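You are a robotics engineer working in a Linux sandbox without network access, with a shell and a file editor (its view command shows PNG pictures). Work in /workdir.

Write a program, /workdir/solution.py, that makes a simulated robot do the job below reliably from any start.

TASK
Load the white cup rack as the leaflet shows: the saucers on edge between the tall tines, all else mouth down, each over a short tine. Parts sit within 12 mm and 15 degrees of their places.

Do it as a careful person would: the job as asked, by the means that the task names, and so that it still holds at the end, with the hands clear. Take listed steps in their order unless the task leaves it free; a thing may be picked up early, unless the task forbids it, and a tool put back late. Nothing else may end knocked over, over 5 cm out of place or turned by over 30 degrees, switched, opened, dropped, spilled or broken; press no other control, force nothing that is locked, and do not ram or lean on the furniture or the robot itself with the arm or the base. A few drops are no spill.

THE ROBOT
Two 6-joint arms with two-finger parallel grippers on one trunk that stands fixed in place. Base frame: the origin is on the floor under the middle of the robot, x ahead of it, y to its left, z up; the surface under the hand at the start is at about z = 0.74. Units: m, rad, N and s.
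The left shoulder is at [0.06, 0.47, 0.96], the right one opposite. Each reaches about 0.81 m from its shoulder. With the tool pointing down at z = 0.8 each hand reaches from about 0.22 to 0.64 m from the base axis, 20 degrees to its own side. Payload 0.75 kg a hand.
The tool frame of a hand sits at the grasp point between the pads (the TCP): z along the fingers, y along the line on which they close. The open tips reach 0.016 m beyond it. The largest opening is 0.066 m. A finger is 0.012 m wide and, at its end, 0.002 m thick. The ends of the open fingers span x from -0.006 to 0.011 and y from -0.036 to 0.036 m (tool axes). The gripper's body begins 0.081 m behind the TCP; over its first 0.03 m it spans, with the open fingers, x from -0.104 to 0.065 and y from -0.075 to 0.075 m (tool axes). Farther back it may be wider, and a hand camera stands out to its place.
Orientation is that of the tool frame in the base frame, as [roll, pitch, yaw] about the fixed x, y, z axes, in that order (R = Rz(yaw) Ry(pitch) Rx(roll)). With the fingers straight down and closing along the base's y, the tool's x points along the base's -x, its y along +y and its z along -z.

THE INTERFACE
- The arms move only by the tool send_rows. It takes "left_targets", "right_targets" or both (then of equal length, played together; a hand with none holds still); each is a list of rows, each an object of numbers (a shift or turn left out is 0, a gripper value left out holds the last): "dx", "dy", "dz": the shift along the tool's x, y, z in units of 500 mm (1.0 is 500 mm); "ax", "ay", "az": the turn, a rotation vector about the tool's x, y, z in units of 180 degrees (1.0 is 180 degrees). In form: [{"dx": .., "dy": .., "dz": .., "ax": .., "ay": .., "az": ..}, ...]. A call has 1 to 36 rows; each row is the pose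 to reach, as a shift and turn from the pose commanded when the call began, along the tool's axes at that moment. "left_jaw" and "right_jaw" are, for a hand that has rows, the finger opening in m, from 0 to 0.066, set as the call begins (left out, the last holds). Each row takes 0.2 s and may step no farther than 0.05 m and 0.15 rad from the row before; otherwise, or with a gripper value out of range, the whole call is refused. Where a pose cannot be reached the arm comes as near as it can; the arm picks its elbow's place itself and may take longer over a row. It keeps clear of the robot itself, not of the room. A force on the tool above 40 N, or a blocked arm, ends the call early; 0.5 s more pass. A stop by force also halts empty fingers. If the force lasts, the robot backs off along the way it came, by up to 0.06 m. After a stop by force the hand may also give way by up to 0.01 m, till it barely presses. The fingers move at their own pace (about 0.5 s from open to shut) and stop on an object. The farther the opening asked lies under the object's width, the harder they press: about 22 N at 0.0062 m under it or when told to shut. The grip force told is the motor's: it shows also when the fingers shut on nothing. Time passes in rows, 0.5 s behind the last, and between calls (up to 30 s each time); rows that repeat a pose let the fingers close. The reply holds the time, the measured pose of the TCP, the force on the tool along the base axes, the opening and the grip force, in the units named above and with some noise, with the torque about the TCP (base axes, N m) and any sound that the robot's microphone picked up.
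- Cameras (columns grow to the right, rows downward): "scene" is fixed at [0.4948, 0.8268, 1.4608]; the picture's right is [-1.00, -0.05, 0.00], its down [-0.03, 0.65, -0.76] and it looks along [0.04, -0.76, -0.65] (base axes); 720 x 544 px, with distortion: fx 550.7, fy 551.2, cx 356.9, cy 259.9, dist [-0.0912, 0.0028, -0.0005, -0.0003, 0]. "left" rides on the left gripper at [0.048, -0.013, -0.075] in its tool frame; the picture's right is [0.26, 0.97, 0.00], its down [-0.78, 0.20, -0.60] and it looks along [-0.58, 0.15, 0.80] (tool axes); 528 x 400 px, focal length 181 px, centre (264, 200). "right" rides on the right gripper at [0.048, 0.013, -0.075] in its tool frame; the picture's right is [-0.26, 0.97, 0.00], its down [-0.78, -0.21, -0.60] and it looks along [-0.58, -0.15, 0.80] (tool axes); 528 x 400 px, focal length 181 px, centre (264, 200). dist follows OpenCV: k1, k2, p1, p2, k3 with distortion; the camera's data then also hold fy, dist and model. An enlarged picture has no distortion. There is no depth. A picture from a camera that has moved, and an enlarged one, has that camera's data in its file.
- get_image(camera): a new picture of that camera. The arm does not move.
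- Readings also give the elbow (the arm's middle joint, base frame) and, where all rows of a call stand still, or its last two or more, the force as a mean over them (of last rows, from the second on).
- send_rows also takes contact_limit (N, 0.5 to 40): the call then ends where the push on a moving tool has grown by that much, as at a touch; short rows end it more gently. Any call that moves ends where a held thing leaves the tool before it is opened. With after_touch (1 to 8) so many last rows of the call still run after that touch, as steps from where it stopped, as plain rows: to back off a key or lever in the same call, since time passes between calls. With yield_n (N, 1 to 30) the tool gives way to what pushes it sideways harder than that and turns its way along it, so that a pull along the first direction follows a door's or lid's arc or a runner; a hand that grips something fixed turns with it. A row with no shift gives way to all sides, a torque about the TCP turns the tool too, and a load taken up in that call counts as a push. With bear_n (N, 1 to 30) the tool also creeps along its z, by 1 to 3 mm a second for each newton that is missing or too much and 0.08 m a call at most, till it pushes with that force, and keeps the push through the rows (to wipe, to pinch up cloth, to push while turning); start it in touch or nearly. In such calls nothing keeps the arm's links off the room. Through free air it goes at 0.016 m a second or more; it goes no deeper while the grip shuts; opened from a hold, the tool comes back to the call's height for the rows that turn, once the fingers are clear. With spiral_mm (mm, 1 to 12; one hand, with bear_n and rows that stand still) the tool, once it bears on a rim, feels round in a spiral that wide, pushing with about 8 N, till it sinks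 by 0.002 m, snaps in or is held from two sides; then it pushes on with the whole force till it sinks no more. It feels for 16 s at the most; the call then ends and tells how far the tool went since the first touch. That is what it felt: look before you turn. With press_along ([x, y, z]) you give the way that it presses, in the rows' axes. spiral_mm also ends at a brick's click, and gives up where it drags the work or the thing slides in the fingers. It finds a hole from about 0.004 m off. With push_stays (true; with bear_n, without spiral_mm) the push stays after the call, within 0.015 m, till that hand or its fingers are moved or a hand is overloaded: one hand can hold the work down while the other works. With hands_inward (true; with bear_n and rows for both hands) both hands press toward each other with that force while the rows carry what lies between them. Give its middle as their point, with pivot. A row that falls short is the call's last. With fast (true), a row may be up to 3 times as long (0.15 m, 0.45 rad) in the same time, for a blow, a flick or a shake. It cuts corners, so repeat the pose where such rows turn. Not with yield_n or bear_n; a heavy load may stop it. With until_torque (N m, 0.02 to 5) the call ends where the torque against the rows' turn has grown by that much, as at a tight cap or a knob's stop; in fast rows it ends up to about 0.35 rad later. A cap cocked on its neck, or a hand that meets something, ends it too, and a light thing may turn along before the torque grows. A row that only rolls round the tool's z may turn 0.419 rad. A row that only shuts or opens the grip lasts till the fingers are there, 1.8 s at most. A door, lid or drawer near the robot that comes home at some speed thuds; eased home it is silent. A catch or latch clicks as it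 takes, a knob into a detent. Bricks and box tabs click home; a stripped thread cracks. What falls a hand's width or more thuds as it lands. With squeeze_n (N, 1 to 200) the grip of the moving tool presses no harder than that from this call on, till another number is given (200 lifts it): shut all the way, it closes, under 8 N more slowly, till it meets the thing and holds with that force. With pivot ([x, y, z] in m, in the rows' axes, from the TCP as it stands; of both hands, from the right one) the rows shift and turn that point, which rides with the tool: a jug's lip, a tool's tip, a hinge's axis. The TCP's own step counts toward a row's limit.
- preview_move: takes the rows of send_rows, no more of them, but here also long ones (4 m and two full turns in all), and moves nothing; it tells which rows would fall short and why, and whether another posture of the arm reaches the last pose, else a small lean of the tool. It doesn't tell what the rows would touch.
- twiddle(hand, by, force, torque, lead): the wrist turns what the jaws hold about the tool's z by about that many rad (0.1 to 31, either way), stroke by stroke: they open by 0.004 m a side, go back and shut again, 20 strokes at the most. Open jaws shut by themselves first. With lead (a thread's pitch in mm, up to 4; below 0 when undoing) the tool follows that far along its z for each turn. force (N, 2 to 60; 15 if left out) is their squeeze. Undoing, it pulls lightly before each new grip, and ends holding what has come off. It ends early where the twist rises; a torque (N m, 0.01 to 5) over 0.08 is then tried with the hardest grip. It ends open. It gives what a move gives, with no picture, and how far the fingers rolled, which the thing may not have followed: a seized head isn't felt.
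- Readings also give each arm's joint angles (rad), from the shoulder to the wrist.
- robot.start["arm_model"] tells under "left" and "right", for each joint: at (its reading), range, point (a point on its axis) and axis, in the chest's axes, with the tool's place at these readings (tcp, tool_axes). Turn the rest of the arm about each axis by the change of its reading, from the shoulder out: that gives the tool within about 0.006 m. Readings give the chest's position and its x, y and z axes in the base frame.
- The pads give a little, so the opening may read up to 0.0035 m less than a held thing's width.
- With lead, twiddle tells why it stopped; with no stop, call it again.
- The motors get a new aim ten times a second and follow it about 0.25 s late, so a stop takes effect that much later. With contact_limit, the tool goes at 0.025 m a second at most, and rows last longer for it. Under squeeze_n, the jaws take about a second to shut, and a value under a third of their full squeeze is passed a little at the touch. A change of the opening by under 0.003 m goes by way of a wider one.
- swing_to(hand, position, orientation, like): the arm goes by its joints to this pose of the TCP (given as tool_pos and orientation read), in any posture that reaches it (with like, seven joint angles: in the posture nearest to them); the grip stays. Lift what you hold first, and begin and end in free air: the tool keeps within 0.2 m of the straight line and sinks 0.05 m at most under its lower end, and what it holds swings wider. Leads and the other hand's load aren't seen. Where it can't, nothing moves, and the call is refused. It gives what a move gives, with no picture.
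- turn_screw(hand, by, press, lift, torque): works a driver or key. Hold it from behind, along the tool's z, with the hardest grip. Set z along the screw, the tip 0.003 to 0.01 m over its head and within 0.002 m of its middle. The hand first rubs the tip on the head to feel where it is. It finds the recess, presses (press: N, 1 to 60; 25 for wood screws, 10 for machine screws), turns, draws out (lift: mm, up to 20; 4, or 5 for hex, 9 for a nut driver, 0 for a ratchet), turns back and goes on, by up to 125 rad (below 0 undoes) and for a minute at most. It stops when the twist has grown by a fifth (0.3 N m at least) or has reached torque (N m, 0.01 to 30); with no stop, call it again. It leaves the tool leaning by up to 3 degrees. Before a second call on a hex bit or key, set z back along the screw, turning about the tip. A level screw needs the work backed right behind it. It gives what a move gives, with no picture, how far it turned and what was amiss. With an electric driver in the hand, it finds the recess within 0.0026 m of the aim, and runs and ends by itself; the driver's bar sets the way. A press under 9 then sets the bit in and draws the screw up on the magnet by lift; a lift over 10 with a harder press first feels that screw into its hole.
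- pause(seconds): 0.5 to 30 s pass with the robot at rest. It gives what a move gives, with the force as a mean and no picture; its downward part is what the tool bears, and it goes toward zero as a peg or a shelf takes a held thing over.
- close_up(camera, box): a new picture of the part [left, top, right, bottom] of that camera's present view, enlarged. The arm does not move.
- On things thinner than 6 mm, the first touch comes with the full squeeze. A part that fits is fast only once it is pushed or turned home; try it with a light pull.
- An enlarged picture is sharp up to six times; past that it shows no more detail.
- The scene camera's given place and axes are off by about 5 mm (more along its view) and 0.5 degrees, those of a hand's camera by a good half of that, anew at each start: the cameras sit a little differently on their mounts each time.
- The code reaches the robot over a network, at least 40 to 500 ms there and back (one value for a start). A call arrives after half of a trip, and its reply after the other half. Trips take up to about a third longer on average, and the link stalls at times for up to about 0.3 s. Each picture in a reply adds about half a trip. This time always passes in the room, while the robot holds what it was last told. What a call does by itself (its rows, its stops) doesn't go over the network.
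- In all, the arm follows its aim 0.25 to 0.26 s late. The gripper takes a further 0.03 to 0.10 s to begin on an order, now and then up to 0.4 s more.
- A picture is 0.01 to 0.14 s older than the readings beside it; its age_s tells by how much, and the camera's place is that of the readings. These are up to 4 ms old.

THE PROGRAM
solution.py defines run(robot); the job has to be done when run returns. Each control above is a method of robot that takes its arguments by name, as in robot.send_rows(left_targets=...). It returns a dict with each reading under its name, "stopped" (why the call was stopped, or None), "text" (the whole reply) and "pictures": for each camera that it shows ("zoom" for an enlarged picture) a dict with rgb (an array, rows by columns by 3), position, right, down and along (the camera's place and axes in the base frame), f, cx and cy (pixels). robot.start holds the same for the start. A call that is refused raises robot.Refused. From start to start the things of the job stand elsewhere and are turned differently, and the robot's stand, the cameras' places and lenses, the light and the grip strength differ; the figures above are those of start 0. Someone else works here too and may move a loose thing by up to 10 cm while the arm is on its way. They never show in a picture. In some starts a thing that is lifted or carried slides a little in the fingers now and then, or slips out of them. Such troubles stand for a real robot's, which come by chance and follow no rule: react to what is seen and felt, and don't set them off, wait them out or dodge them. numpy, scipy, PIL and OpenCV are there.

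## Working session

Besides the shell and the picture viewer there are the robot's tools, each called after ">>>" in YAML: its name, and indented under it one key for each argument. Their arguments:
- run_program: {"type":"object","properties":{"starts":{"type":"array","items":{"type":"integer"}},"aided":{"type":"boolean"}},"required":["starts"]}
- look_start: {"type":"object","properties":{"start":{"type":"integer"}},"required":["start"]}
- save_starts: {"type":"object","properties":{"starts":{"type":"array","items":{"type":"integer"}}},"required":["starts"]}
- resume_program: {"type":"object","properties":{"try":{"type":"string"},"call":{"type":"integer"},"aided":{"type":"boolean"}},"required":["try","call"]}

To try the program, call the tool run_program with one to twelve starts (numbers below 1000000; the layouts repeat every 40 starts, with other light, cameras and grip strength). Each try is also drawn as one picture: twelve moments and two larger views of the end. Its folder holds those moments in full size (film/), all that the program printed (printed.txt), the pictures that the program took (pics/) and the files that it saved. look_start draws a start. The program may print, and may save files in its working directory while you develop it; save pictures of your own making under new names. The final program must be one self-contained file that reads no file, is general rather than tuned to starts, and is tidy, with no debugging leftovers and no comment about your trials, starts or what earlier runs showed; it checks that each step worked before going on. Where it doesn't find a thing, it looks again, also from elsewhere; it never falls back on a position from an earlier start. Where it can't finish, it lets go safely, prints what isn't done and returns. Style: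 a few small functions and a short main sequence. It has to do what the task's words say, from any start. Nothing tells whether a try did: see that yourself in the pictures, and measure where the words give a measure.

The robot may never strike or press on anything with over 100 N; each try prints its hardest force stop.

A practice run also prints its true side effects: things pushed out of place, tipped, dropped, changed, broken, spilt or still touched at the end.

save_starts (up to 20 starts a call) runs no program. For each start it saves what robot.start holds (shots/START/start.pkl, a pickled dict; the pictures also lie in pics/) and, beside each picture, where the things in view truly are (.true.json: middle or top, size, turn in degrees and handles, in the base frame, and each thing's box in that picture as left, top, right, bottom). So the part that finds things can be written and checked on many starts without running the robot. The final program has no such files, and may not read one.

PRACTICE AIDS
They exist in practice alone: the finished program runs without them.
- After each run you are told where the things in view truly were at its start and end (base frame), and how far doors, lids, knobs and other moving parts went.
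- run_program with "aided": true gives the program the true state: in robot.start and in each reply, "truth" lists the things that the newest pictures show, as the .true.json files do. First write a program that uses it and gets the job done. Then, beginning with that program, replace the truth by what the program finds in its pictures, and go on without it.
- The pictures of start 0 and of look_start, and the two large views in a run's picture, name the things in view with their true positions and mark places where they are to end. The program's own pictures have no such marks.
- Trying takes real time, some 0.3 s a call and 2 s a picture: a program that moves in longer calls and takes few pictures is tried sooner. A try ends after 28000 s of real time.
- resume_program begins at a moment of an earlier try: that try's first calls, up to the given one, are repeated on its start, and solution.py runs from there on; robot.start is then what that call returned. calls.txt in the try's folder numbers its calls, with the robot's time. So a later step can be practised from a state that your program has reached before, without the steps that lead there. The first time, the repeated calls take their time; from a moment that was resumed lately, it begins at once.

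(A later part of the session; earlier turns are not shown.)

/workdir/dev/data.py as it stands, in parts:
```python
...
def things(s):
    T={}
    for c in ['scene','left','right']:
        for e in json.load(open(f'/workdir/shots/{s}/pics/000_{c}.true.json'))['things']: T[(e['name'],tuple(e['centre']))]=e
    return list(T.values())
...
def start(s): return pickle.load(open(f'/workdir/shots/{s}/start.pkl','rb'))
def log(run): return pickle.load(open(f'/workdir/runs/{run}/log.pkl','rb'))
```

```bash
cd /workdir && cat src/40_rack.py dev/lib.py dev/data.py dev/mont.py
```

```text
# ---------------------------------------------------------------- the rack as a measuring rule

TABLE, MAT, RACK_FLOOR = 0.740, 0.748, 0.008
WIRE, GRID = 0.004, (0.0165, 0.0455)
SLOTS = [np.array([0.0743, 0.0125 + 0.045 * i, RACK_FLOOR]) for i in range(4)]
HANDLE = np.array([[-0.1415, y, 0.056] for y in np.linspace(-0.06, 0.06, 13)])


def rack_wires():
    """Points on the rack's wires in its own frame, the wires' directions, and which repeat with the grid."""
    wires = [((16.5 * i, -175, 6), (16.5 * i, 175, 6)) for i in range(-8, 9)]
    wires += [((-130, 45.5 * i, 2), (130, 45.5 * i, 2)) for i in range(-4, 5)]
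    floor = len(wires)
    for side in (-1, 1):
        for z in (28, 52):
            wires += [((-130, side * 186.3, z), (130, side * 186.3, z)),
                      ((side * 140.2, -175, z), (side * 140.2, 175, z))]
        wires += [((x, 1000 * s[1] + side * 10.1, 30), (x, 1000 * s[1] + side * 10.1, 86))
                  for x in (49.5, 99) for s in SLOTS]
    points, ways, repeats = [], [], []
    for i, (a, b) in enumerate(np.array(wires) / 1000):
        count = int(np.linalg.norm(b - a) / 0.008)
        points += list(np.linspace(a, b, count))
        ways += [unit(b - a)] * count
        repeats += [i < floor] * count
    return np.array(points), np.array(ways), np.array(repeats)


WIRES, WIRE_WAYS, IN_GRID = rack_wires()


def match_wires(view, camera, search):
    """Wire points seen within `search` metres of where a camera at that pose in the rack's frame expects them.

    Gives their indices, their pixels, the wires' normals in the picture and the wires' widths there."""
    pixels = view.project(WIRES, camera)
    index = np.flatnonzero(view.holds(pixels, 4))
    points, pixels = WIRES[index], pixels[index]
    sideways = unit(np.cross(WIRE_WAYS[index], points - camera[:3, 3]))
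    normals = unit(view.project(points + WIRE_WAYS[index] * 1e-3, camera) - pixels + 1e-9)[:, ::-1] * [1, -1]
    widths = np.abs(((view.project(points + sideways * WIRE, camera) - pixels) * normals).sum(1))[:, None]
    steps = np.linspace(-1, 1, 41) * search / WIRE * widths
    white = view.rgb.min(2).astype(np.float32)
    left, *core, right = [sample(white, pixels[:, None] + normals[:, None] * (steps + o)[..., None])
                          for o in (-np.maximum(0.9 * widths, 2), -0.3 * widths, 0.3 * widths,
                                    np.maximum(0.9 * widths, 2))]
    ridge = np.nan_to_num(np.mean(core, 0) - (left + right) / 2)
    rows, best = np.arange(len(index)), ridge.argmax(1)
    clear = (ridge - 0.2 * np.minimum(left, right) - 0.6 * np.abs(left - right))[rows, best] > 6
    good = clear & (best > 0) & (best < 40)
    return index[good], (pixels + normals * steps[rows, best][:, None])[good], normals[good], widths[good, 0]


def fit_rack(view, camera, searches=(0.006, 0.004, 0.0025)):
    """Refine a camera's pose in the rack's frame; also gives the indices of the wire points that agree."""
    for search in searches:
        index, pixels, normals, widths = match_wires(view, camera, search)
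        if len(index) < 40:
            return camera, index[:0]

        def misses(d):
            off = ((view.project(WIRES[index], camera @ small(d)) - pixels) * normals).sum(1)
            return np.r_[off * WIRE / widths, 0.1 * d[:3]] * 1000

        fit = least_squares(misses, np.zeros(6), loss="cauchy", f_scale=150 * search, x_scale=0.01, max_nfev=10)
        camera = camera @ small(fit.x)
    return camera, index[np.abs(fit.fun[:-3]) < 0.8]


def handle_layer(view):
    red, green, blue = view.chroma(1)
    return ((blue - red > 0.6) & (blue - green > 0.3) & (blue > 3.8)).astype(np.float32)


def lock_rack(view, camera, spread):
    """Like fit_rack, for a camera that may be turned by `spread`: lock on the grid, then count off its wires."""
    lines = cv2.morphologyEx(view.rgb.min(2), cv2.MORPH_TOPHAT, np.ones((9, 9), np.uint8)).clip(0, 80)
    lines = lines.astype(np.float32)
    lines = cv2.GaussianBlur(lines, (0, 0), 1.2) - 0.7 * cv2.GaussianBlur(lines, (0, 0), 6)
    steps = np.linspace(-spread, spread, 25)
    turns = np.stack(np.meshgrid(steps, steps, steps[::2]), -1).reshape(-1, 3)
    spins = Rotation.from_rotvec(turns).as_matrix()
    wires, handle = (view.project(apply(inverse(camera), p) @ spins, np.eye(4)) for p in (WIRES[::4], HANDLE))
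    score = np.nansum(sample(lines, wires), 1) + 100 * np.nansum(sample(handle_layer(view), handle), 1)
    fits = []
    for _ in range(3):
        best = score.argmax()
        fits.append(fit_rack(view, camera @ pose(spins[best], 0), (0.008, 0.006, 0.004, 0.0025)))
        score[np.linalg.norm(turns - turns[best], axis=1) < spread / 4] = -np.inf
    camera = max(fits, key=lambda fit: len(fit[1]))[0]
    aliases = [shifted(camera, [i * GRID[0], j * GRID[1], 0]) for i in range(-3, 4) for j in (-1, 0, 1)]
    return fit_rack(view, max(aliases, key=lambda c: len(match_wires(view, c, 0.0012)[0])), (0.004, 0.0025))

import glob, sys, pickle, numpy as np
sys.path.insert(0,'/workdir/dev')
for f in sorted(glob.glob('/workdir/src/[1-8]*.py')): exec(compile(open(f).read(),f,'exec'))
import data
from mont import mont
np.set_printoptions(precision=4, suppress=True, linewidth=200)
def diff(A, B): return np.r_[(B[:3, 3] - A[:3, 3]) * 1000, np.degrees(turn_of(B[:3, :3] @ A[:3, :3].T))].round(1)
class Fake:
    def __init__(s,start): s.start=start
def dots(im,px,col=(255,0,0),r=1):
    for u in px.reshape(-1,2):
        if np.abs(u).max()<5000: cv2.circle(im,tuple(np.round(u).astype(int).tolist()),r,col,-1)
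    return im
import json, pickle, numpy as np
def things(s):
    T={}
    for c in ['scene','left','right']:
        for e in json.load(open(f'/workdir/shots/{s}/pics/000_{c}.true.json'))['things']: T[(e['name'],tuple(e['centre']))]=e
    return list(T.values())
def rack_centre(s):
    sau=[t['centre'] for t in things(s%40) if 'saucer' in t['name']]
    return np.array([sau[0][0]-.092,max(a[1] for a in sau)-.399,.748])
def start(s): return pickle.load(open(f'/workdir/shots/{s}/start.pkl','rb'))
def log(run): return pickle.load(open(f'/workdir/runs/{run}/log.pkl','rb'))
import sys, pickle, cv2, numpy as np
def mont(ims, cols, out='/workdir/pics/v.png', labels=None, scale=1):
    h=max(i.shape[0] for i in ims); w=max(i.shape[1] for i in ims); rows=-(-len(ims)//cols)
    M=np.zeros((rows*h,cols*w,3),np.uint8)
    for k,i in enumerate(ims):
        i=np.ascontiguousarray(i[...,::-1] if i.ndim==3 else np.dstack([i]*3)).copy()
        cv2.putText(i,str(labels[k] if labels else k),(4,18),0,.6,(0,0,255),2)
        M[k//cols*h:k//cols*h+i.shape[0],k%cols*w:k%cols*w+i.shape[1]]=i
    if scale!=1: M=cv2.resize(M,None,fx=scale,fy=scale,interpolation=cv2.INTER_AREA if scale<1 else cv2.INTER_CUBIC)
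    cv2.imwrite(out,M)
if __name__=='__main__':
    L=pickle.load(open(sys.argv[1]+'/log.pkl','rb'))['log']
    idx=[int(a) for a in sys.argv[3:]]
    mont([L[i]['pic']['rgb'] for i in idx],int(sys.argv[2]),labels=idx)
```

```bash
cd /workdir && cat layouts.txt | head -50; cat dev/base.py | head -120; ls start0/pics
```

```text
0 cam [0.4948 0.8268 1.4608] 551 sh [0.06, 0.47, 0.0] [0.0, 0.0001, 0.9599] 16
    gg cup (488,-230,770) (488,-322,770) (406,-230,770) (406,-322,770)
    so cup (505,430,775) (505,335,775) (413,430,775) (393,352,775)
    saucer (620,449,808) (620,403,808) (620,357,808) (620,311,808)
     glass (657,-191,778) (779,-284,760 T85) (573,-225,778) (629,-446,770)
1 cam [0.1539 0.4821 1.6806] 477 sh [0.06, 0.47, 0.0] [-0.0, 0.0, 0.9601] 16
    gg cup (388,-280,770) (388,-372,770) (307,-263,770) (316,-366,770)
    so cup (405,380,775) (405,285,775) (313,380,775) (313,285,775)
    saucer (520,399,808) (520,353,808) (520,307,808) (520,261,808)
     glass (604,-433,778) (498,-509,760 T84) (567,-246,778) (701,-287,770)
2 cam [-0.1723  0.6417  1.6924] 691 sh [0.06, 0.47, 0.0] [0.0001, 0.0, 0.9599] 16
    gg cup (488,-380,770) (478,-465,770) (424,-379,770) (406,-472,770)
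    so cup (505,280,775) (505,185,775) (413,280,775) (413,185,775)
    saucer (620,299,808) (620,253,808) (620,207,808) (620,161,808)
     glass (781,-527,760 T84) (624,-395,778) (436,-601,770) (586,-502,778)
3 cam [0.3937 0.5044 1.6735] 477 sh [0.06, 0.47, 0.0] [0.0001, 0.0, 0.9599] 16
    gg cup (488,-330,770) (488,-422,770) (393,-328,770) (413,-413,770)
    so cup (505,330,775) (505,235,775) (413,330,775) (413,235,775)
    saucer (620,349,808) (620,303,808) (620,257,808) (620,211,808)
     glass (675,-431,778) (480,-549,760 T84) (674,-544,770) (562,-465,778)
4 cam [0.0892 0.5998 1.6312] 514 sh [0.06, 0.47, 0.0] [-0.0, 0.0, 0.9598] 16
    gg cup (379,-238,770) (388,-322,770) (306,-230,770) (293,-317,770)
    so cup (405,430,775) (405,335,775) (313,430,775) (313,335,775)
    saucer (520,449,808) (520,403,808) (520,357,808) (520,311,808)
     glass (530,-316,778) (672,-205,770) (670,-377,770) (285,-421,770)
5 cam [0.0826 0.6191 1.6456] 542 sh [0.06, 0.47, 0.0] [-0.0002, 0.0, 0.9599] 16
    gg cup (502,-234,770) (495,-311,770) (407,-214,770) (406,-322,770)
    so cup (505,430,775) (505,335,775) (413,430,775) (418,342,775)
    saucer (620,449,808) (620,403,808) (620,357,808) (620,311,808)
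     glass (691,-288,778) (346,-446,760 T84) (555,-381,778) (715,-458,760 T84)
6 cam [-0.0521  0.2258  1.6574] 535 sh [0.06, 0.47, 0.0] [0.0001, 0.0, 0.9599] 16
    gg cup (458,-317,770) (438,-422,770) (356,-330,770) (356,-422,770)
    so cup (445,345,775) (434,222,775) (363,330,775) (363,235,775)
    saucer (570,349,808) (570,303,808) (570,257,808) (570,211,808)
     glass (583,-393,778) (531,-551,760 T84) (371,-528,770) (735,-403,770)
7 cam [-0.7386  1.62    1.6422] 691 sh [0.06, 0.47, 0.0] [0.0001, -0.0001, 0.9601] 16
    gg cup (388,-330,770) (396,-439,770) (306,-330,770) (306,-422,770)
    so cup (405,330,775) (405,235,775) (313,330,775) (329,232,775)
    saucer (520,349,808) (520,303,808) (520,257,808) (520,211,808)
     glass (503,-302,778) (716,-429,770) (453,-534,760 T84) (296,-530,770)
8 cam [0.0685 0.6545 1.9698] 691 sh [0.06, 0.47, 0.0] [-0.0001, -0.0002, 0.9601] 16
    gg cup (388,-330,770) (388,-422,770) (306,-330,770) (306,-422,770)
    so cup (405,330,775) (405,235,775) (328,343,775) (303,250,775)
    saucer (520,349,808) (520,303,808) (520,257,808) (520,211,808)
     glass (569,-382,778) (466,-303,778) (523,-556,759 T84) (646,-304,770)
9 cam [-0.0847  0.9129  1.7128] 691 sh [0.06, 0.47, 0.0] [-0.0, 0.0, 0.96] 16
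    gg cup (388,-280,770) (388,-372,770) (306,-280,770) (306,-372,770)
    so cup (405,380,775) (405,285,775) (311,399,775) (313,285,775)
    saucer (520,399,808) (520,353,808) (520,307,808) (520,261,808)
     glass (656,-36,760 T85) (287,-512,760 T84) (504,-308,778) (498,-466,770)
import numpy as np, cv2, pickle, time
from scipy.spatial.transform import Rotation as Rot
from scipy.optimize import least_squares
np.set_printoptions(precision=4, suppress=True, linewidth=200)

def pose(R, p):
    T = np.eye(4); T[:3, :3] = R; T[:3, 3] = p
    return T
def unit(v):
    v = np.asarray(v, float); return v / np.linalg.norm(v)
def tool(p, z, y):
    z = unit(z); y = unit(np.asarray(y, float) - z * np.dot(y, z))
    return pose(np.column_stack([np.cross(y, z), y, z]), p)
def read_pose(r, side):
    return pose(Rot.from_euler('xyz', r[side + '_orientation']).as_matrix(), r[side + '_tool_pos'])
def diff(A, B):
    return np.r_[(B[:3, 3] - A[:3, 3]) * 1000, np.degrees(Rot.from_matrix(B[:3, :3] @ A[:3, :3].T).as_rotvec())].round(1)

class Kin:
    def __init__(self, start, side):
        m = start['arm_model'][side]
        self.at = np.array(m['at']); self.rng = np.array(m['range'])
        self.pt = np.array(m['point']) + [0, 0, 0.96]; self.ax = np.array(m['axis'])
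        u, _, vt = np.linalg.svd(np.array(m['tool_axes']).T)
        self.T0 = pose(u @ vt, np.array(m['tcp']) + [0, 0, 0.96])
    def fk(self, q, full=False):
        T = np.eye(4); pts = []; axs = []
        for i in range(7):
            pts.append(T[:3, :3] @ self.pt[i] + T[:3, 3]); axs.append(T[:3, :3] @ self.ax[i])
            if i == 2: continue
            R = cv2.Rodrigues(unit(self.ax[i]) * (q[i] - self.at[i]))[0]
            T = T @ pose(R, self.pt[i] - R @ self.pt[i])
        return (T @ self.T0, np.array(pts), np.array(axs)) if full else T @ self.T0
    def ik(self, G, q0, n=60):
        q = np.array(q0, float)
        for _ in range(n):
            T, pts, axs = self.fk(q, True)
            e = np.r_[G[:3, 3] - T[:3, 3], 0.2 * cv2.Rodrigues(G[:3, :3] @ T[:3, :3].T)[0].ravel()]
            if np.linalg.norm(e) < 1e-5: break
            J = np.vstack([np.cross(axs, T[:3, 3] - pts).T, 0.2 * axs.T])
            d = np.linalg.solve(J.T @ J + 1e-4 * np.eye(7), J.T @ e)
            q = np.clip(q + d * min(1, 0.4 / np.abs(d).max()), self.rng[:, 0], self.rng[:, 1])
        return q, np.linalg.norm(e)

def rows_to(A, poses):
    out = []
    for G in poses:
        D = np.linalg.inv(A) @ G
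        v = Rot.from_matrix(D[:3, :3]).as_rotvec() / np.pi; s = D[:3, 3] * 2
        out.append(dict(dx=s[0], dy=s[1], dz=s[2], ax=v[0], ay=v[1], az=v[2]))
    return [{k: float(x) for k, x in r.items()} for r in out]
def line(A, B, step=0.04, turn=0.13):
    v = Rot.from_matrix(A[:3, :3].T @ B[:3, :3]).as_rotvec(); d = B[:3, 3] - A[:3, 3]
    n = int(max(1, np.ceil(np.linalg.norm(d) / step), np.ceil(np.linalg.norm(v) / turn)))
    return [pose(A[:3, :3] @ Rot.from_rotvec(v * i / n).as_matrix(), A[:3, 3] + d * i / n) for i in range(1, n + 1)]

class Bot:
    def __init__(self, robot):
        self.r = robot; self.last = robot.start
        self.cmd = {s: read_pose(robot.start, s) for s in ('left', 'right')}
        self.log = []
    def move(self, side, G, step=0.04, jaw=None, **kw):
        path = line(self.cmd[side], G, step)
        while path:
            part, path = path[:36], path[36:]
            a = {side + '_targets': rows_to(self.cmd[side], part)}
            if jaw is not None: a[side + '_jaw'] = jaw
            self.last = self.r.send_rows(**a, **kw)
            self.cmd[side] = part[-1]
        print(side, 'at', G[:3, 3], 'off', diff(G, read_pose(self.last, side)), self.last['stopped'], list(self.last.get('pictures', {})), self.last['t'])
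        return self.last
    def swing(self, side, G, like=None):
        kw = {} if like is None else dict(like=[float(x) for x in like])
        self.last = self.r.swing_to(hand=side, position=G[:3, 3].tolist(), orientation=Rot.from_matrix(G[:3, :3]).as_euler('xyz').tolist(), **kw)
        self.cmd[side] = G
        print(side, 'swung', G[:3, 3], 'off', diff(G, read_pose(self.last, side)), self.last['stopped'], self.last['t'])
        return self.last
    def snap(self, cam, tag, box=None):
        r = self.r.get_image(camera=cam) if box is None else self.r.close_up(camera=cam, box=list(box))
        p = dict(r['pictures'][cam if box is None else 'zoom'])
        self.log.append(dict(tag=tag, cam=cam, box=box, pic=p, read={k: v for k, v in self.last.items() if k != 'pictures'}, own={k: v for k, v in r.items() if k != 'pictures'}))
        return p
    def save(self):
        pickle.dump(dict(log=self.log, start=self.r.start), open('log.pkl', 'wb'))

def project(p, X):
    d = np.asarray(X, float) - p['position']
    x, y, z = d @ p['right'], d @ p['down'], d @ p['along']
    x, y = x / z, y / z
    if 'dist' in p:
        k1, k2, p1, p2, k3 = p['dist']; r2 = x * x + y * y; g = 1 + r2 * (k1 + r2 * (k2 + r2 * k3))
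        x, y = x * g + 2 * p1 * x * y + p2 * (r2 + 2 * x * x), y * g + p1 * (r2 + 2 * y * y) + 2 * p2 * x * y
    return np.stack([p['cx'] + p['f'] * x, p['cy'] + p.get('fy', p['f']) * y], -1)
def boxat(p, X, w):
    u, v = project(p, X); H, W = p['rgb'].shape[:2]; h = w * H / W
    l = np.clip(u - w / 2, 0, W - w); t = np.clip(v - h / 2, 0, H - h)
    return [float(l), float(t), float(l + w), float(t + h)]

def Rz(a): return np.array([[np.cos(a), -np.sin(a), 0], [np.sin(a), np.cos(a), 0], [0, 0, 1]])
def Ry(a): return np.array([[np.cos(a), 0, np.sin(a)], [0, 1, 0], [-np.sin(a), 0, np.cos(a)]])
L1, L2, L3, BEND = 0.30594, 0.3, 0.1997, 0.1974
def afk(side, q):
    sg = 1 if side == 'left' else -1
    A = Rz(-sg * q[0]); B = A @ Ry(q[1] + q[2]); R = B @ Rz(-sg * q[3]) @ Ry(q[4]) @ Rz(-sg * q[5])
    return pose(R, np.array([.06, sg * .47, .96]) + L1 * (A @ Ry(q[1] + BEND))[:, 2] + L2 * B[:, 2] + L3 * R[:, 2])
def aik(side, T, flip=False):
    sg = 1 if side == 'left' else -1
    w = T[:3, 3] - L3 * T[:3, 2] - [.06, sg * .47, .96]; d = np.linalg.norm(w)
    if d > L1 + L2: return None
    az = np.arctan2(w[1], w[0]); el = np.arccos(w[2] / d)
    up = el - np.arccos((L1**2 + d * d - L2**2) / (2 * L1 * d)); fo = el + np.arccos((L2**2 + d * d - L1**2) / (2 * L2 * d))
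    M = (Rz(az) @ Ry(fo)).T @ T[:3, :3]; s = -1 if flip else 1
    return np.array([-sg * az, up - BEND, fo - up + BEND, -sg * np.arctan2(s * M[1, 2], s * M[0, 2]), s * np.arccos(np.clip(M[2, 2], -1, 1)), -sg * np.arctan2(s * M[2, 1], -s * M[2, 0])])
def q6(r, side): return np.delete(r[side + '_joint angles'], 2)
000_left.json
000_left.png
000_right.json
000_right.png
000_scene.json
000_scene.png
```

View /workdir/start0/pics/000_scene.png

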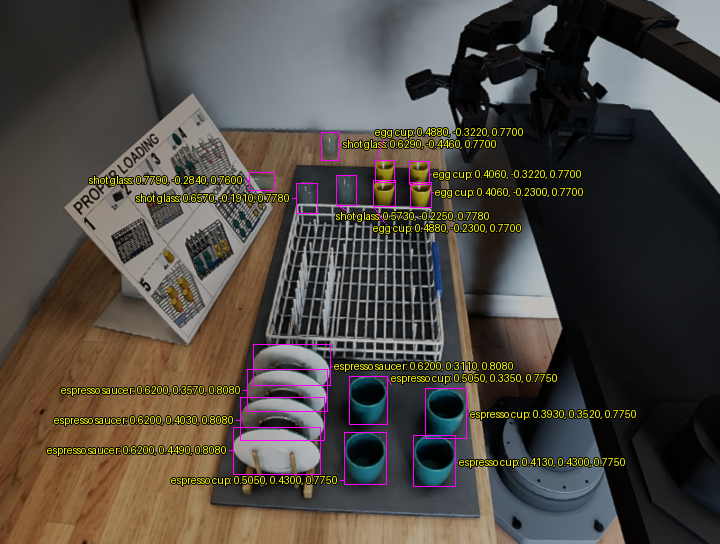

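```bash
cd /workdir && python3 -c "
import sys; sys.path.insert(0,'dev')
import data
L=data.log('006_start0')['log']
for i,e in enumerate(L): print(i,e['tag'],e['cam'],e['box'] is not None, end=' | ')
"; sed -n 50,200p layouts.txt | grep -E "glass|cam" | cut -c1-140 | awk '/cam/{printf "%s: ",$1} /glass/{print}'
```

```text
0 leaf left False | 1 leaf left True | 2 leaf left True | 3 leaf left True | 4 leaf left True | 5 leaf left True | 6 leaf left True | 7 leaf left True | 8 rack left False | 9 rack left True | 10 rack left False | 11 rack left True | 12 rack left False | 13 rack left True | 14 rack left False | 15 rack left True | 16 saucer left False | 17 saucer left True | 18 saucer left False | 19 saucer left True | 20 cup left False | 21 cup left True | 22 egg right False | 23 egg right True | 24 glass right False | 25 glass right True | 26 glass right False | 27 glass right True | 28 rack right False | 29 rack right True | 30 rack right False | 31 rack right True | 32 rack scene True | 33 rack scene True | 34 rack scene True | 35 rack scene True |      glass (656,-36,760 T85) (287,-512,760 T84) (504,-308,778) (498,-466,770)
10:      glass (694,-340,778) (663,-476,770) (777,-292,770) (628,-246,778)
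11:      glass (635,-249,778) (446,-501,760 T85) (769,-300,770) (527,-305,778)
12:      glass (590,-299,778) (486,-551,760 T84) (763,-289,770) (612,-480,778)
13:      glass (725,-387,759 T84) (526,-389,778) (720,-511,760 T84) (537,-326,778)
14:      glass (635,-339,778) (469,-530,778) (673,-605,760 T84) (635,-414,778)
15:      glass (776,-307,760 T84) (755,-490,770) (653,-436,778) (449,-532,770)
16:      glass (593,-492,770) (687,-258,770) (480,-416,778) (555,-347,778)
17:      glass (783,-362,770) (565,-370,778) (616,-551,760 T85) (377,-517,770)
18:      glass (637,-257,770) (500,-196,778) (454,-436,770) (562,-454,760 T84)
19:      glass (455,-450,770) (618,-232,778) (546,-192,778) (656,-458,760 T84)
20:      glass (495,-444,770) (720,-323,760 T84) (586,-299,778) (737,-198,770)
21:      glass (472,-456,778) (670,-237,760 T84) (553,-535,770) (677,-310,770)
22:      glass (692,-321,778) (684,-407,778) (573,-381,778) (573,-462,778)
23:      glass (768,-346,770) (493,-561,760 T84) (616,-285,778) (758,-496,770)
24:      glass (699,-322,778) (623,-275,778) (529,-468,770)
25:      glass (643,-226,778) (699,-378,770) (600,-413,770) (503,-454,759 T84)
26:      glass (757,-336,770) (656,-9,766 T67) (693,-240,770)
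27:      glass (671,-449,760 T84) (637,-323,778) (731,-259,760 T84) (465,-452,760 T84)
28:      glass (687,-474,778) (530,-555,770) (750,-354,770) (398,-555,760 T84)
29:      glass (582,-352,778) (508,-485,778) (489,-376,778) (661,-345,770)
30:      glass (633,-286,778) (510,-239,778) (376,-478,770) (477,-424,778)
31:      glass (606,-333,778) (780,-276,760 T84) (634,-565,770) (673,-410,778)
32:      glass (366,-544,770) (674,-384,770) (654,-141,766 T67) (503,-438,778)
33:      glass (777,-323,760 T84) (643,-378,778) (596,-182,778) (401,-429,770)
34:      glass (507,-464,778) (405,-572,770) (603,-509,778) (741,-457,770)
35:      glass (641,-524,778) (733,-421,760 T85) (717,-292,760 T84) (475,-608,770)
36:      glass (674,-327,760 T84) (380,-512,770) (711,-419,770) (474,-326,778)
37:      glass (603,-331,778) (538,-236,778) (509,-448,760 T84) (610,-452,770)
38:      glass (724,-290,760 T84) (656,-482,760 T84) (343,-496,760 T84) (502,-255,778)
39: 
```

```bash
cd /workdir && python3 dev/mont.py runs/006_start0 2 2 3 4 5 6 7
```

```text
(no output)
```

View /workdir/pics/v.png

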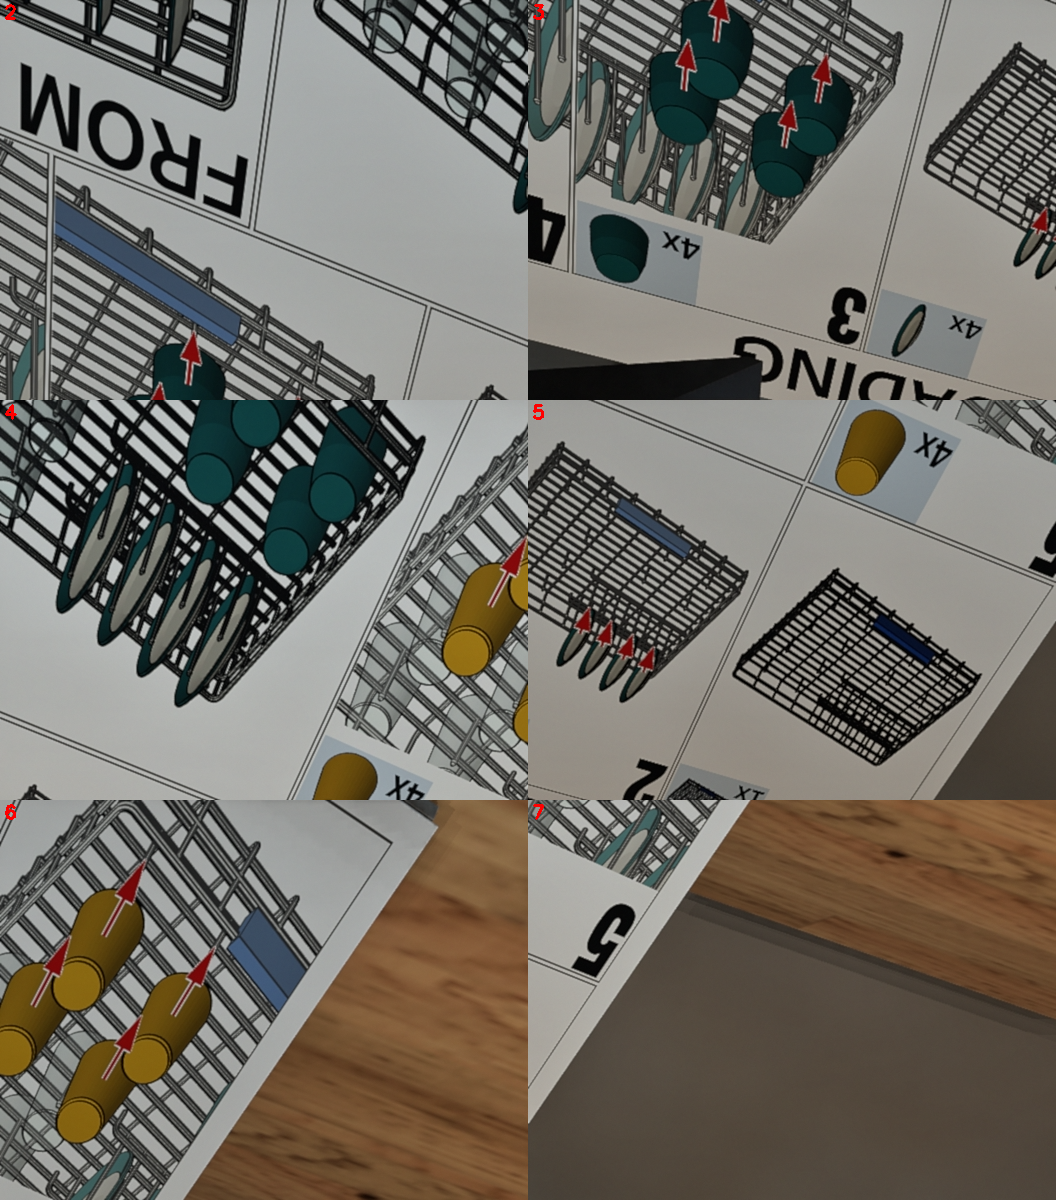

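```bash
cd /workdir && cat dev/e3.py; cat dev/t9.py; python3 -c "
import sys; sys.path.insert(0,'dev')
import data, numpy as np
for s in range(0,40,3):
    S=data.start(s); print(s,S['left_tool_pos'],S['right_tool_pos'],S['left_orientation'])
print(S['arm_model']['left']['range'])
"
```

```text
import builtins, io
def run(robot):
    out = io.StringIO(); real = builtins.print
    globals()['print'] = lambda *a: real(*a, file=out)
    b = Bot(robot)
    K = {s: Kin(robot.start, s) for s in ('left', 'right')}
    sau = [t['centre'] for t in robot.start['truth'] if 'saucer' in t['name']]
    C = np.array([sau[0][0] - .092, max(s[1] for s in sau) - .399, .76])
    rng = np.random.default_rng(1)
    def go(side, G):
        q, e = K[side].ik(G, b.last[side + '_joint angles'])
        if e > 1e-3 or q[3] < .35: return False
        try: b.swing(side, G, q)
        except robot.Refused as e: print(e); return False
        return True
    go('right', tool([.3, -.45, 1.05], [0, 0, -1], [0, 1, 0]))
    for side, sg in (('left', 1), ('right', -1)):
        n = 0
        while n < 22:
            p = np.array([rng.uniform(.25, .62), sg * rng.uniform(-.05, .4), rng.uniform(.97, 1.1)])
            z = unit(C + rng.uniform(-.06, .06, 3) * [1, 1, 0] - p)
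            if z[2] > -.45: continue
            a = np.arctan2(p[1] - sg * .47, p[0] - .06) + rng.uniform(-1.6, 1.6)
            G = tool(p, z, [-np.sin(a), np.cos(a), 0])
            G = G @ pose(Rot.from_rotvec([0, -.15, 0]).as_matrix(), [0, 0, 0])
            if go(side, G):
                b.snap(side, 'cal'); n += 1
        go(side, tool([.3, sg * .45, 1.05], [0, 0, -1], [0, 1, 0]))
    p = b.snap('scene', 'scene')
    b.snap('scene', 'scene', boxat(p, C, 260))
    if go('left', tool([C[0] + .07, C[1] + .08, .97], [1, -.5, -.9], [0, 1, 0])):
        p = b.snap('left', 'leaf')
        for w in (150, 88):
            b.snap('left', 'leaf', boxat(p, C + [.30, -.20, .04], w))
    b.save(); open('out.txt', 'w').write(out.getvalue())
from lib import *
import time
out=[]
for run in ('007_start0','007_start1'):
    Lg=data.log(run); R=pose(np.eye(3),data.rack_centre(int(run[-1]))+[.002,0,0]); t=time.time()
    for i,e in enumerate(Lg['log'][:46]):
        v=View(e['pic']); c,ok=lock_rack(v,inverse(R)@v.told,.11 if i<44 else .025)
        al=sorted([len(match_wires(v,shifted(c,[a*GRID[0],b*GRID[1],0]),.0012)[0]) for a in (-1,0,1) for b in (-1,0,1)])[::-1]
        out.append((run,i,R,c,ok))
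        if i%2==0 or i>43: print(i,e['cam'][0],len(ok),al[:2],diff(v.told,R@c))
    print(time.time()-t)
pickle.dump(out,open('dev/poses3.pkl','wb'))
0 [0.2624, 0.1242, 1.0877] [0.3435, -0.0845, 0.9765] [3.133, -0.003, 3.142]
3 [0.342, 0.0915, 0.998] [0.3237, -0.1448, 1.01] [3.131, -0.007, -3.142]
6 [0.3359, 0.1123, 1.008] [0.3232, -0.1454, 1.0144] [3.131, -0.007, -3.141]
9 [0.3927, 0.1436, 0.9772] [0.3082, -0.1746, 1.0626] [3.131, -0.007, 3.14]
12 [0.3426, 0.0896, 0.9768] [0.3396, -0.2442, 1.0871] [3.131, -0.009, 3.142]
15 [0.3488, 0.688, 0.9712] [0.3569, -0.2186, 1.0307] [-3.122, -0.03, 3.141]
18 [0.4032, 0.2925, 1.0033] [0.3378, -0.1016, 0.9766] [3.136, -0.009, -3.141]
21 [0.2723, 0.1011, 1.0598] [0.3208, -0.1497, 1.0096] [3.129, -0.007, 3.14]
24 [0.3352, 0.1143, 1.0343] [0.3167, -0.1583, 1.0418] [3.131, -0.007, 3.14]
27 [0.313, 0.1664, 1.0809] [0.3345, -0.1149, 1.0383] [3.133, -0.007, -3.141]
30 [0.3675, 0.2011, 1.0435] [0.3329, -0.1211, 1.0476] [3.134, -0.009, 3.141]
33 [0.3191, 0.1539, 1.0675] [0.3431, -0.0853, 0.9768] [3.131, -0.009, 3.14]
36 [0.3366, 0.1092, 0.9768] [0.3028, -0.184, 1.0903] [3.131, -0.007, 3.14]
39 [0.3138, 0.1647, 1.054] [0.3381, -0.1042, 0.9767] [3.133, -0.007, 3.141]
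[[-3.05433, 3.05433], [-1.81514, 1.22173], [0.0, 0.0], [0.03491, 3.10669], [-3.05433, 3.05433], [-1.8326, 2.19911], [-3.05433, 3.05433]]
```

```bash
cd /workdir && python3 dev/mont.py runs/007_start1 3 0 4 10 22 26 34
```

```text
(no output)
```

View /workdir/pics/v.png

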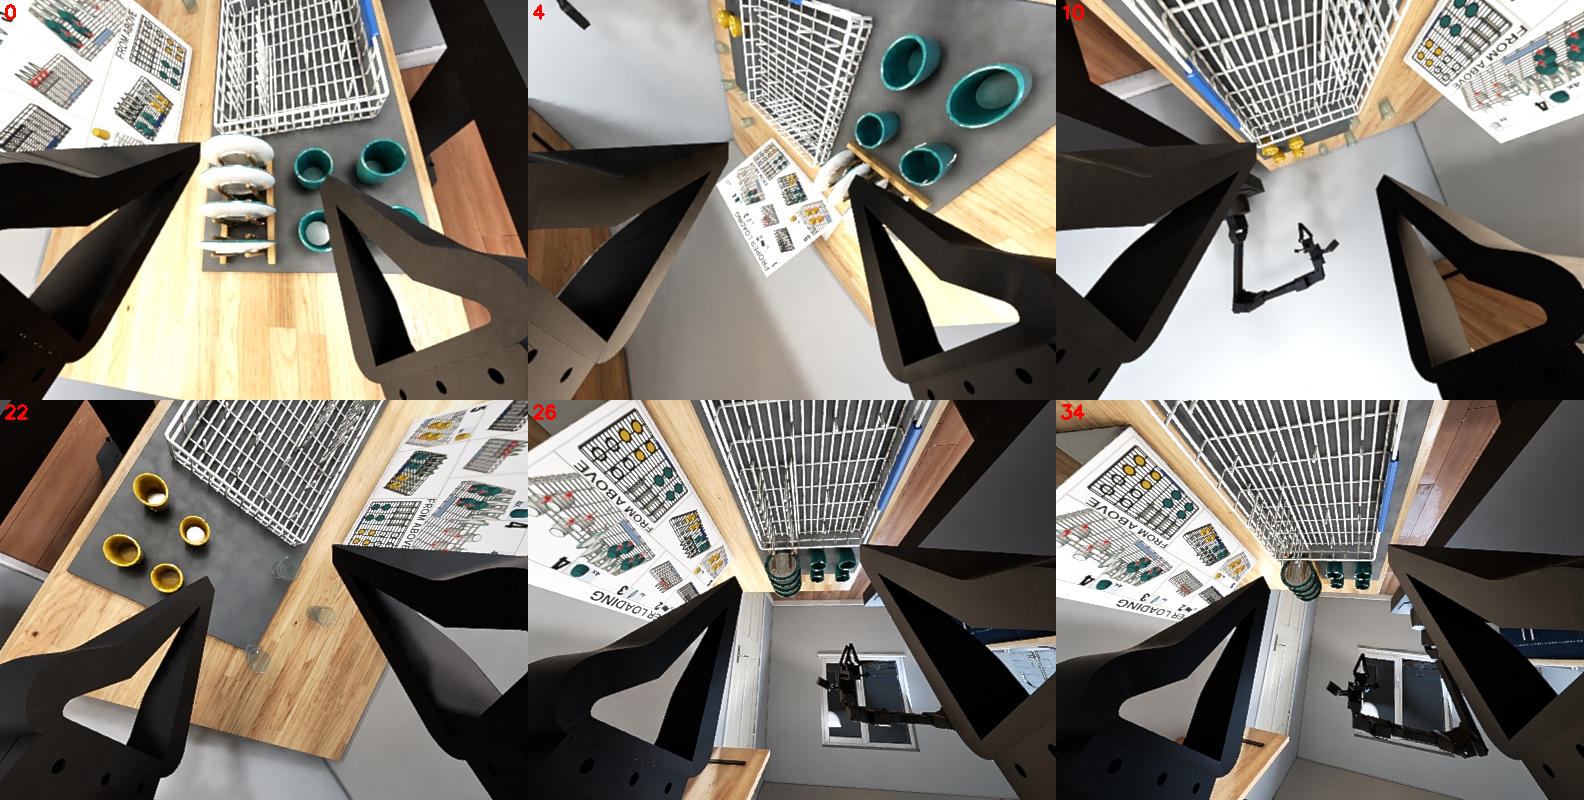

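```bash
cd /workdir && python3 -c "
import sys; sys.path.insert(0,'dev')
import data, numpy as np
for s in range(40):
    for t in data.things(s):
        if 'glass' in t['name'] and t.get('tilt',0)>20:
            c=np.array(t['centre']); d=c[:2]-[.06,-.47]
            print(s,(c*1000).round(),'r %.2f head %d'%(np.hypot(*d),np.degrees(np.arctan2(d[1],d[0]))),t['size'],t['yaw'],t['tilt'])
print(t)
"
```

```text
0 [ 779. -284.  760.] r 0.74 head 14 [0.046, 0.046, 0.06] 104.0 85
1 [ 498. -509.  760.] r 0.44 head -5 [0.046, 0.046, 0.06] 13.0 84
2 [ 781. -527.  760.] r 0.72 head -4 [0.046, 0.046, 0.06] 93.0 84
3 [ 480. -549.  760.] r 0.43 head -10 [0.046, 0.046, 0.06] 16.0 84
5 [ 346. -446.  760.] r 0.29 head 4 [0.046, 0.046, 0.06] 165.0 84
5 [ 715. -458.  760.] r 0.66 head 1 [0.046, 0.046, 0.06] 18.0 84
6 [ 531. -551.  760.] r 0.48 head -9 [0.046, 0.046, 0.06] 1.0 84
7 [ 453. -534.  760.] r 0.40 head -9 [0.046, 0.046, 0.06] -23.0 84
8 [ 523. -556.  759.] r 0.47 head -10 [0.046, 0.046, 0.06] -175.0 84
9 [656. -36. 760.] r 0.74 head 36 [0.046, 0.046, 0.06] 96.0 85
9 [ 287. -512.  760.] r 0.23 head -10 [0.046, 0.046, 0.06] -171.0 84
11 [ 446. -501.  760.] r 0.39 head -4 [0.046, 0.046, 0.06] -9.0 85
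12 [ 486. -551.  760.] r 0.43 head -10 [0.046, 0.046, 0.06] 11.0 84
13 [ 725. -387.  759.] r 0.67 head 7 [0.046, 0.046, 0.06] -95.0 84
13 [ 720. -511.  760.] r 0.66 head -3 [0.046, 0.046, 0.06] 55.0 84
14 [ 673. -605.  760.] r 0.63 head -12 [0.046, 0.046, 0.06] -132.0 84
15 [ 776. -307.  760.] r 0.73 head 12 [0.046, 0.046, 0.06] -62.0 84
17 [ 616. -551.  760.] r 0.56 head -8 [0.046, 0.046, 0.06] 7.0 85
18 [ 562. -454.  760.] r 0.50 head 1 [0.046, 0.046, 0.06] 6.0 84
19 [ 656. -458.  760.] r 0.60 head 1 [0.046, 0.046, 0.06] 5.0 84
20 [ 720. -323.  760.] r 0.68 head 12 [0.046, 0.046, 0.06] -85.0 84
21 [ 670. -237.  760.] r 0.65 head 20 [0.046, 0.046, 0.06] -112.0 84
23 [ 493. -561.  760.] r 0.44 head -11 [0.046, 0.046, 0.06] 168.0 84
25 [ 503. -454.  759.] r 0.44 head 2 [0.046, 0.046, 0.06] -175.0 84
26 [656.  -9. 766.] r 0.75 head 37 [0.046, 0.046, 0.06] -27.0 67
27 [ 671. -449.  760.] r 0.61 head 1 [0.046, 0.046, 0.06] -51.0 84
27 [ 731. -259.  760.] r 0.70 head 17 [0.046, 0.046, 0.06] 79.0 84
27 [ 465. -452.  760.] r 0.41 head 2 [0.046, 0.046, 0.06] 1.0 84
28 [ 398. -555.  760.] r 0.35 head -14 [0.046, 0.046, 0.06] -173.0 84
31 [ 780. -276.  760.] r 0.75 head 15 [0.046, 0.046, 0.06] -109.0 84
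32 [ 654. -141.  766.] r 0.68 head 28 [0.046, 0.046, 0.06] -30.0 67
33 [ 777. -323.  760.] r 0.73 head 11 [0.046, 0.046, 0.06] 80.0 84
35 [ 733. -421.  760.] r 0.67 head 4 [0.046, 0.046, 0.06] 83.0 85
35 [ 717. -292.  760.] r 0.68 head 15 [0.046, 0.046, 0.06] 93.0 84
36 [ 674. -327.  760.] r 0.63 head 13 [0.046, 0.046, 0.06] -121.0 84
37 [ 509. -448.  760.] r 0.45 head 2 [0.046, 0.046, 0.06] 8.0 84
38 [ 724. -290.  760.] r 0.69 head 15 [0.046, 0.046, 0.06] -84.0 84
38 [ 656. -482.  760.] r 0.60 head -1 [0.046, 0.046, 0.06] 34.0 84
38 [ 343. -496.  760.] r 0.28 head -5 [0.046, 0.046, 0.06] -175.0 84
39 [ 535. -501.  760.] r 0.48 head -3 [0.046, 0.046, 0.06] 180.0 84
{'name': 'egg cup', 'centre': [0.356, -0.372, 0.77], 'size': [0.047, 0.047, 0.044], 'yaw': -90.0, 'tilt': 0, 'foot_top_z': [0.748, 0.792], 'box': [92, 167, 136, 200]}
```

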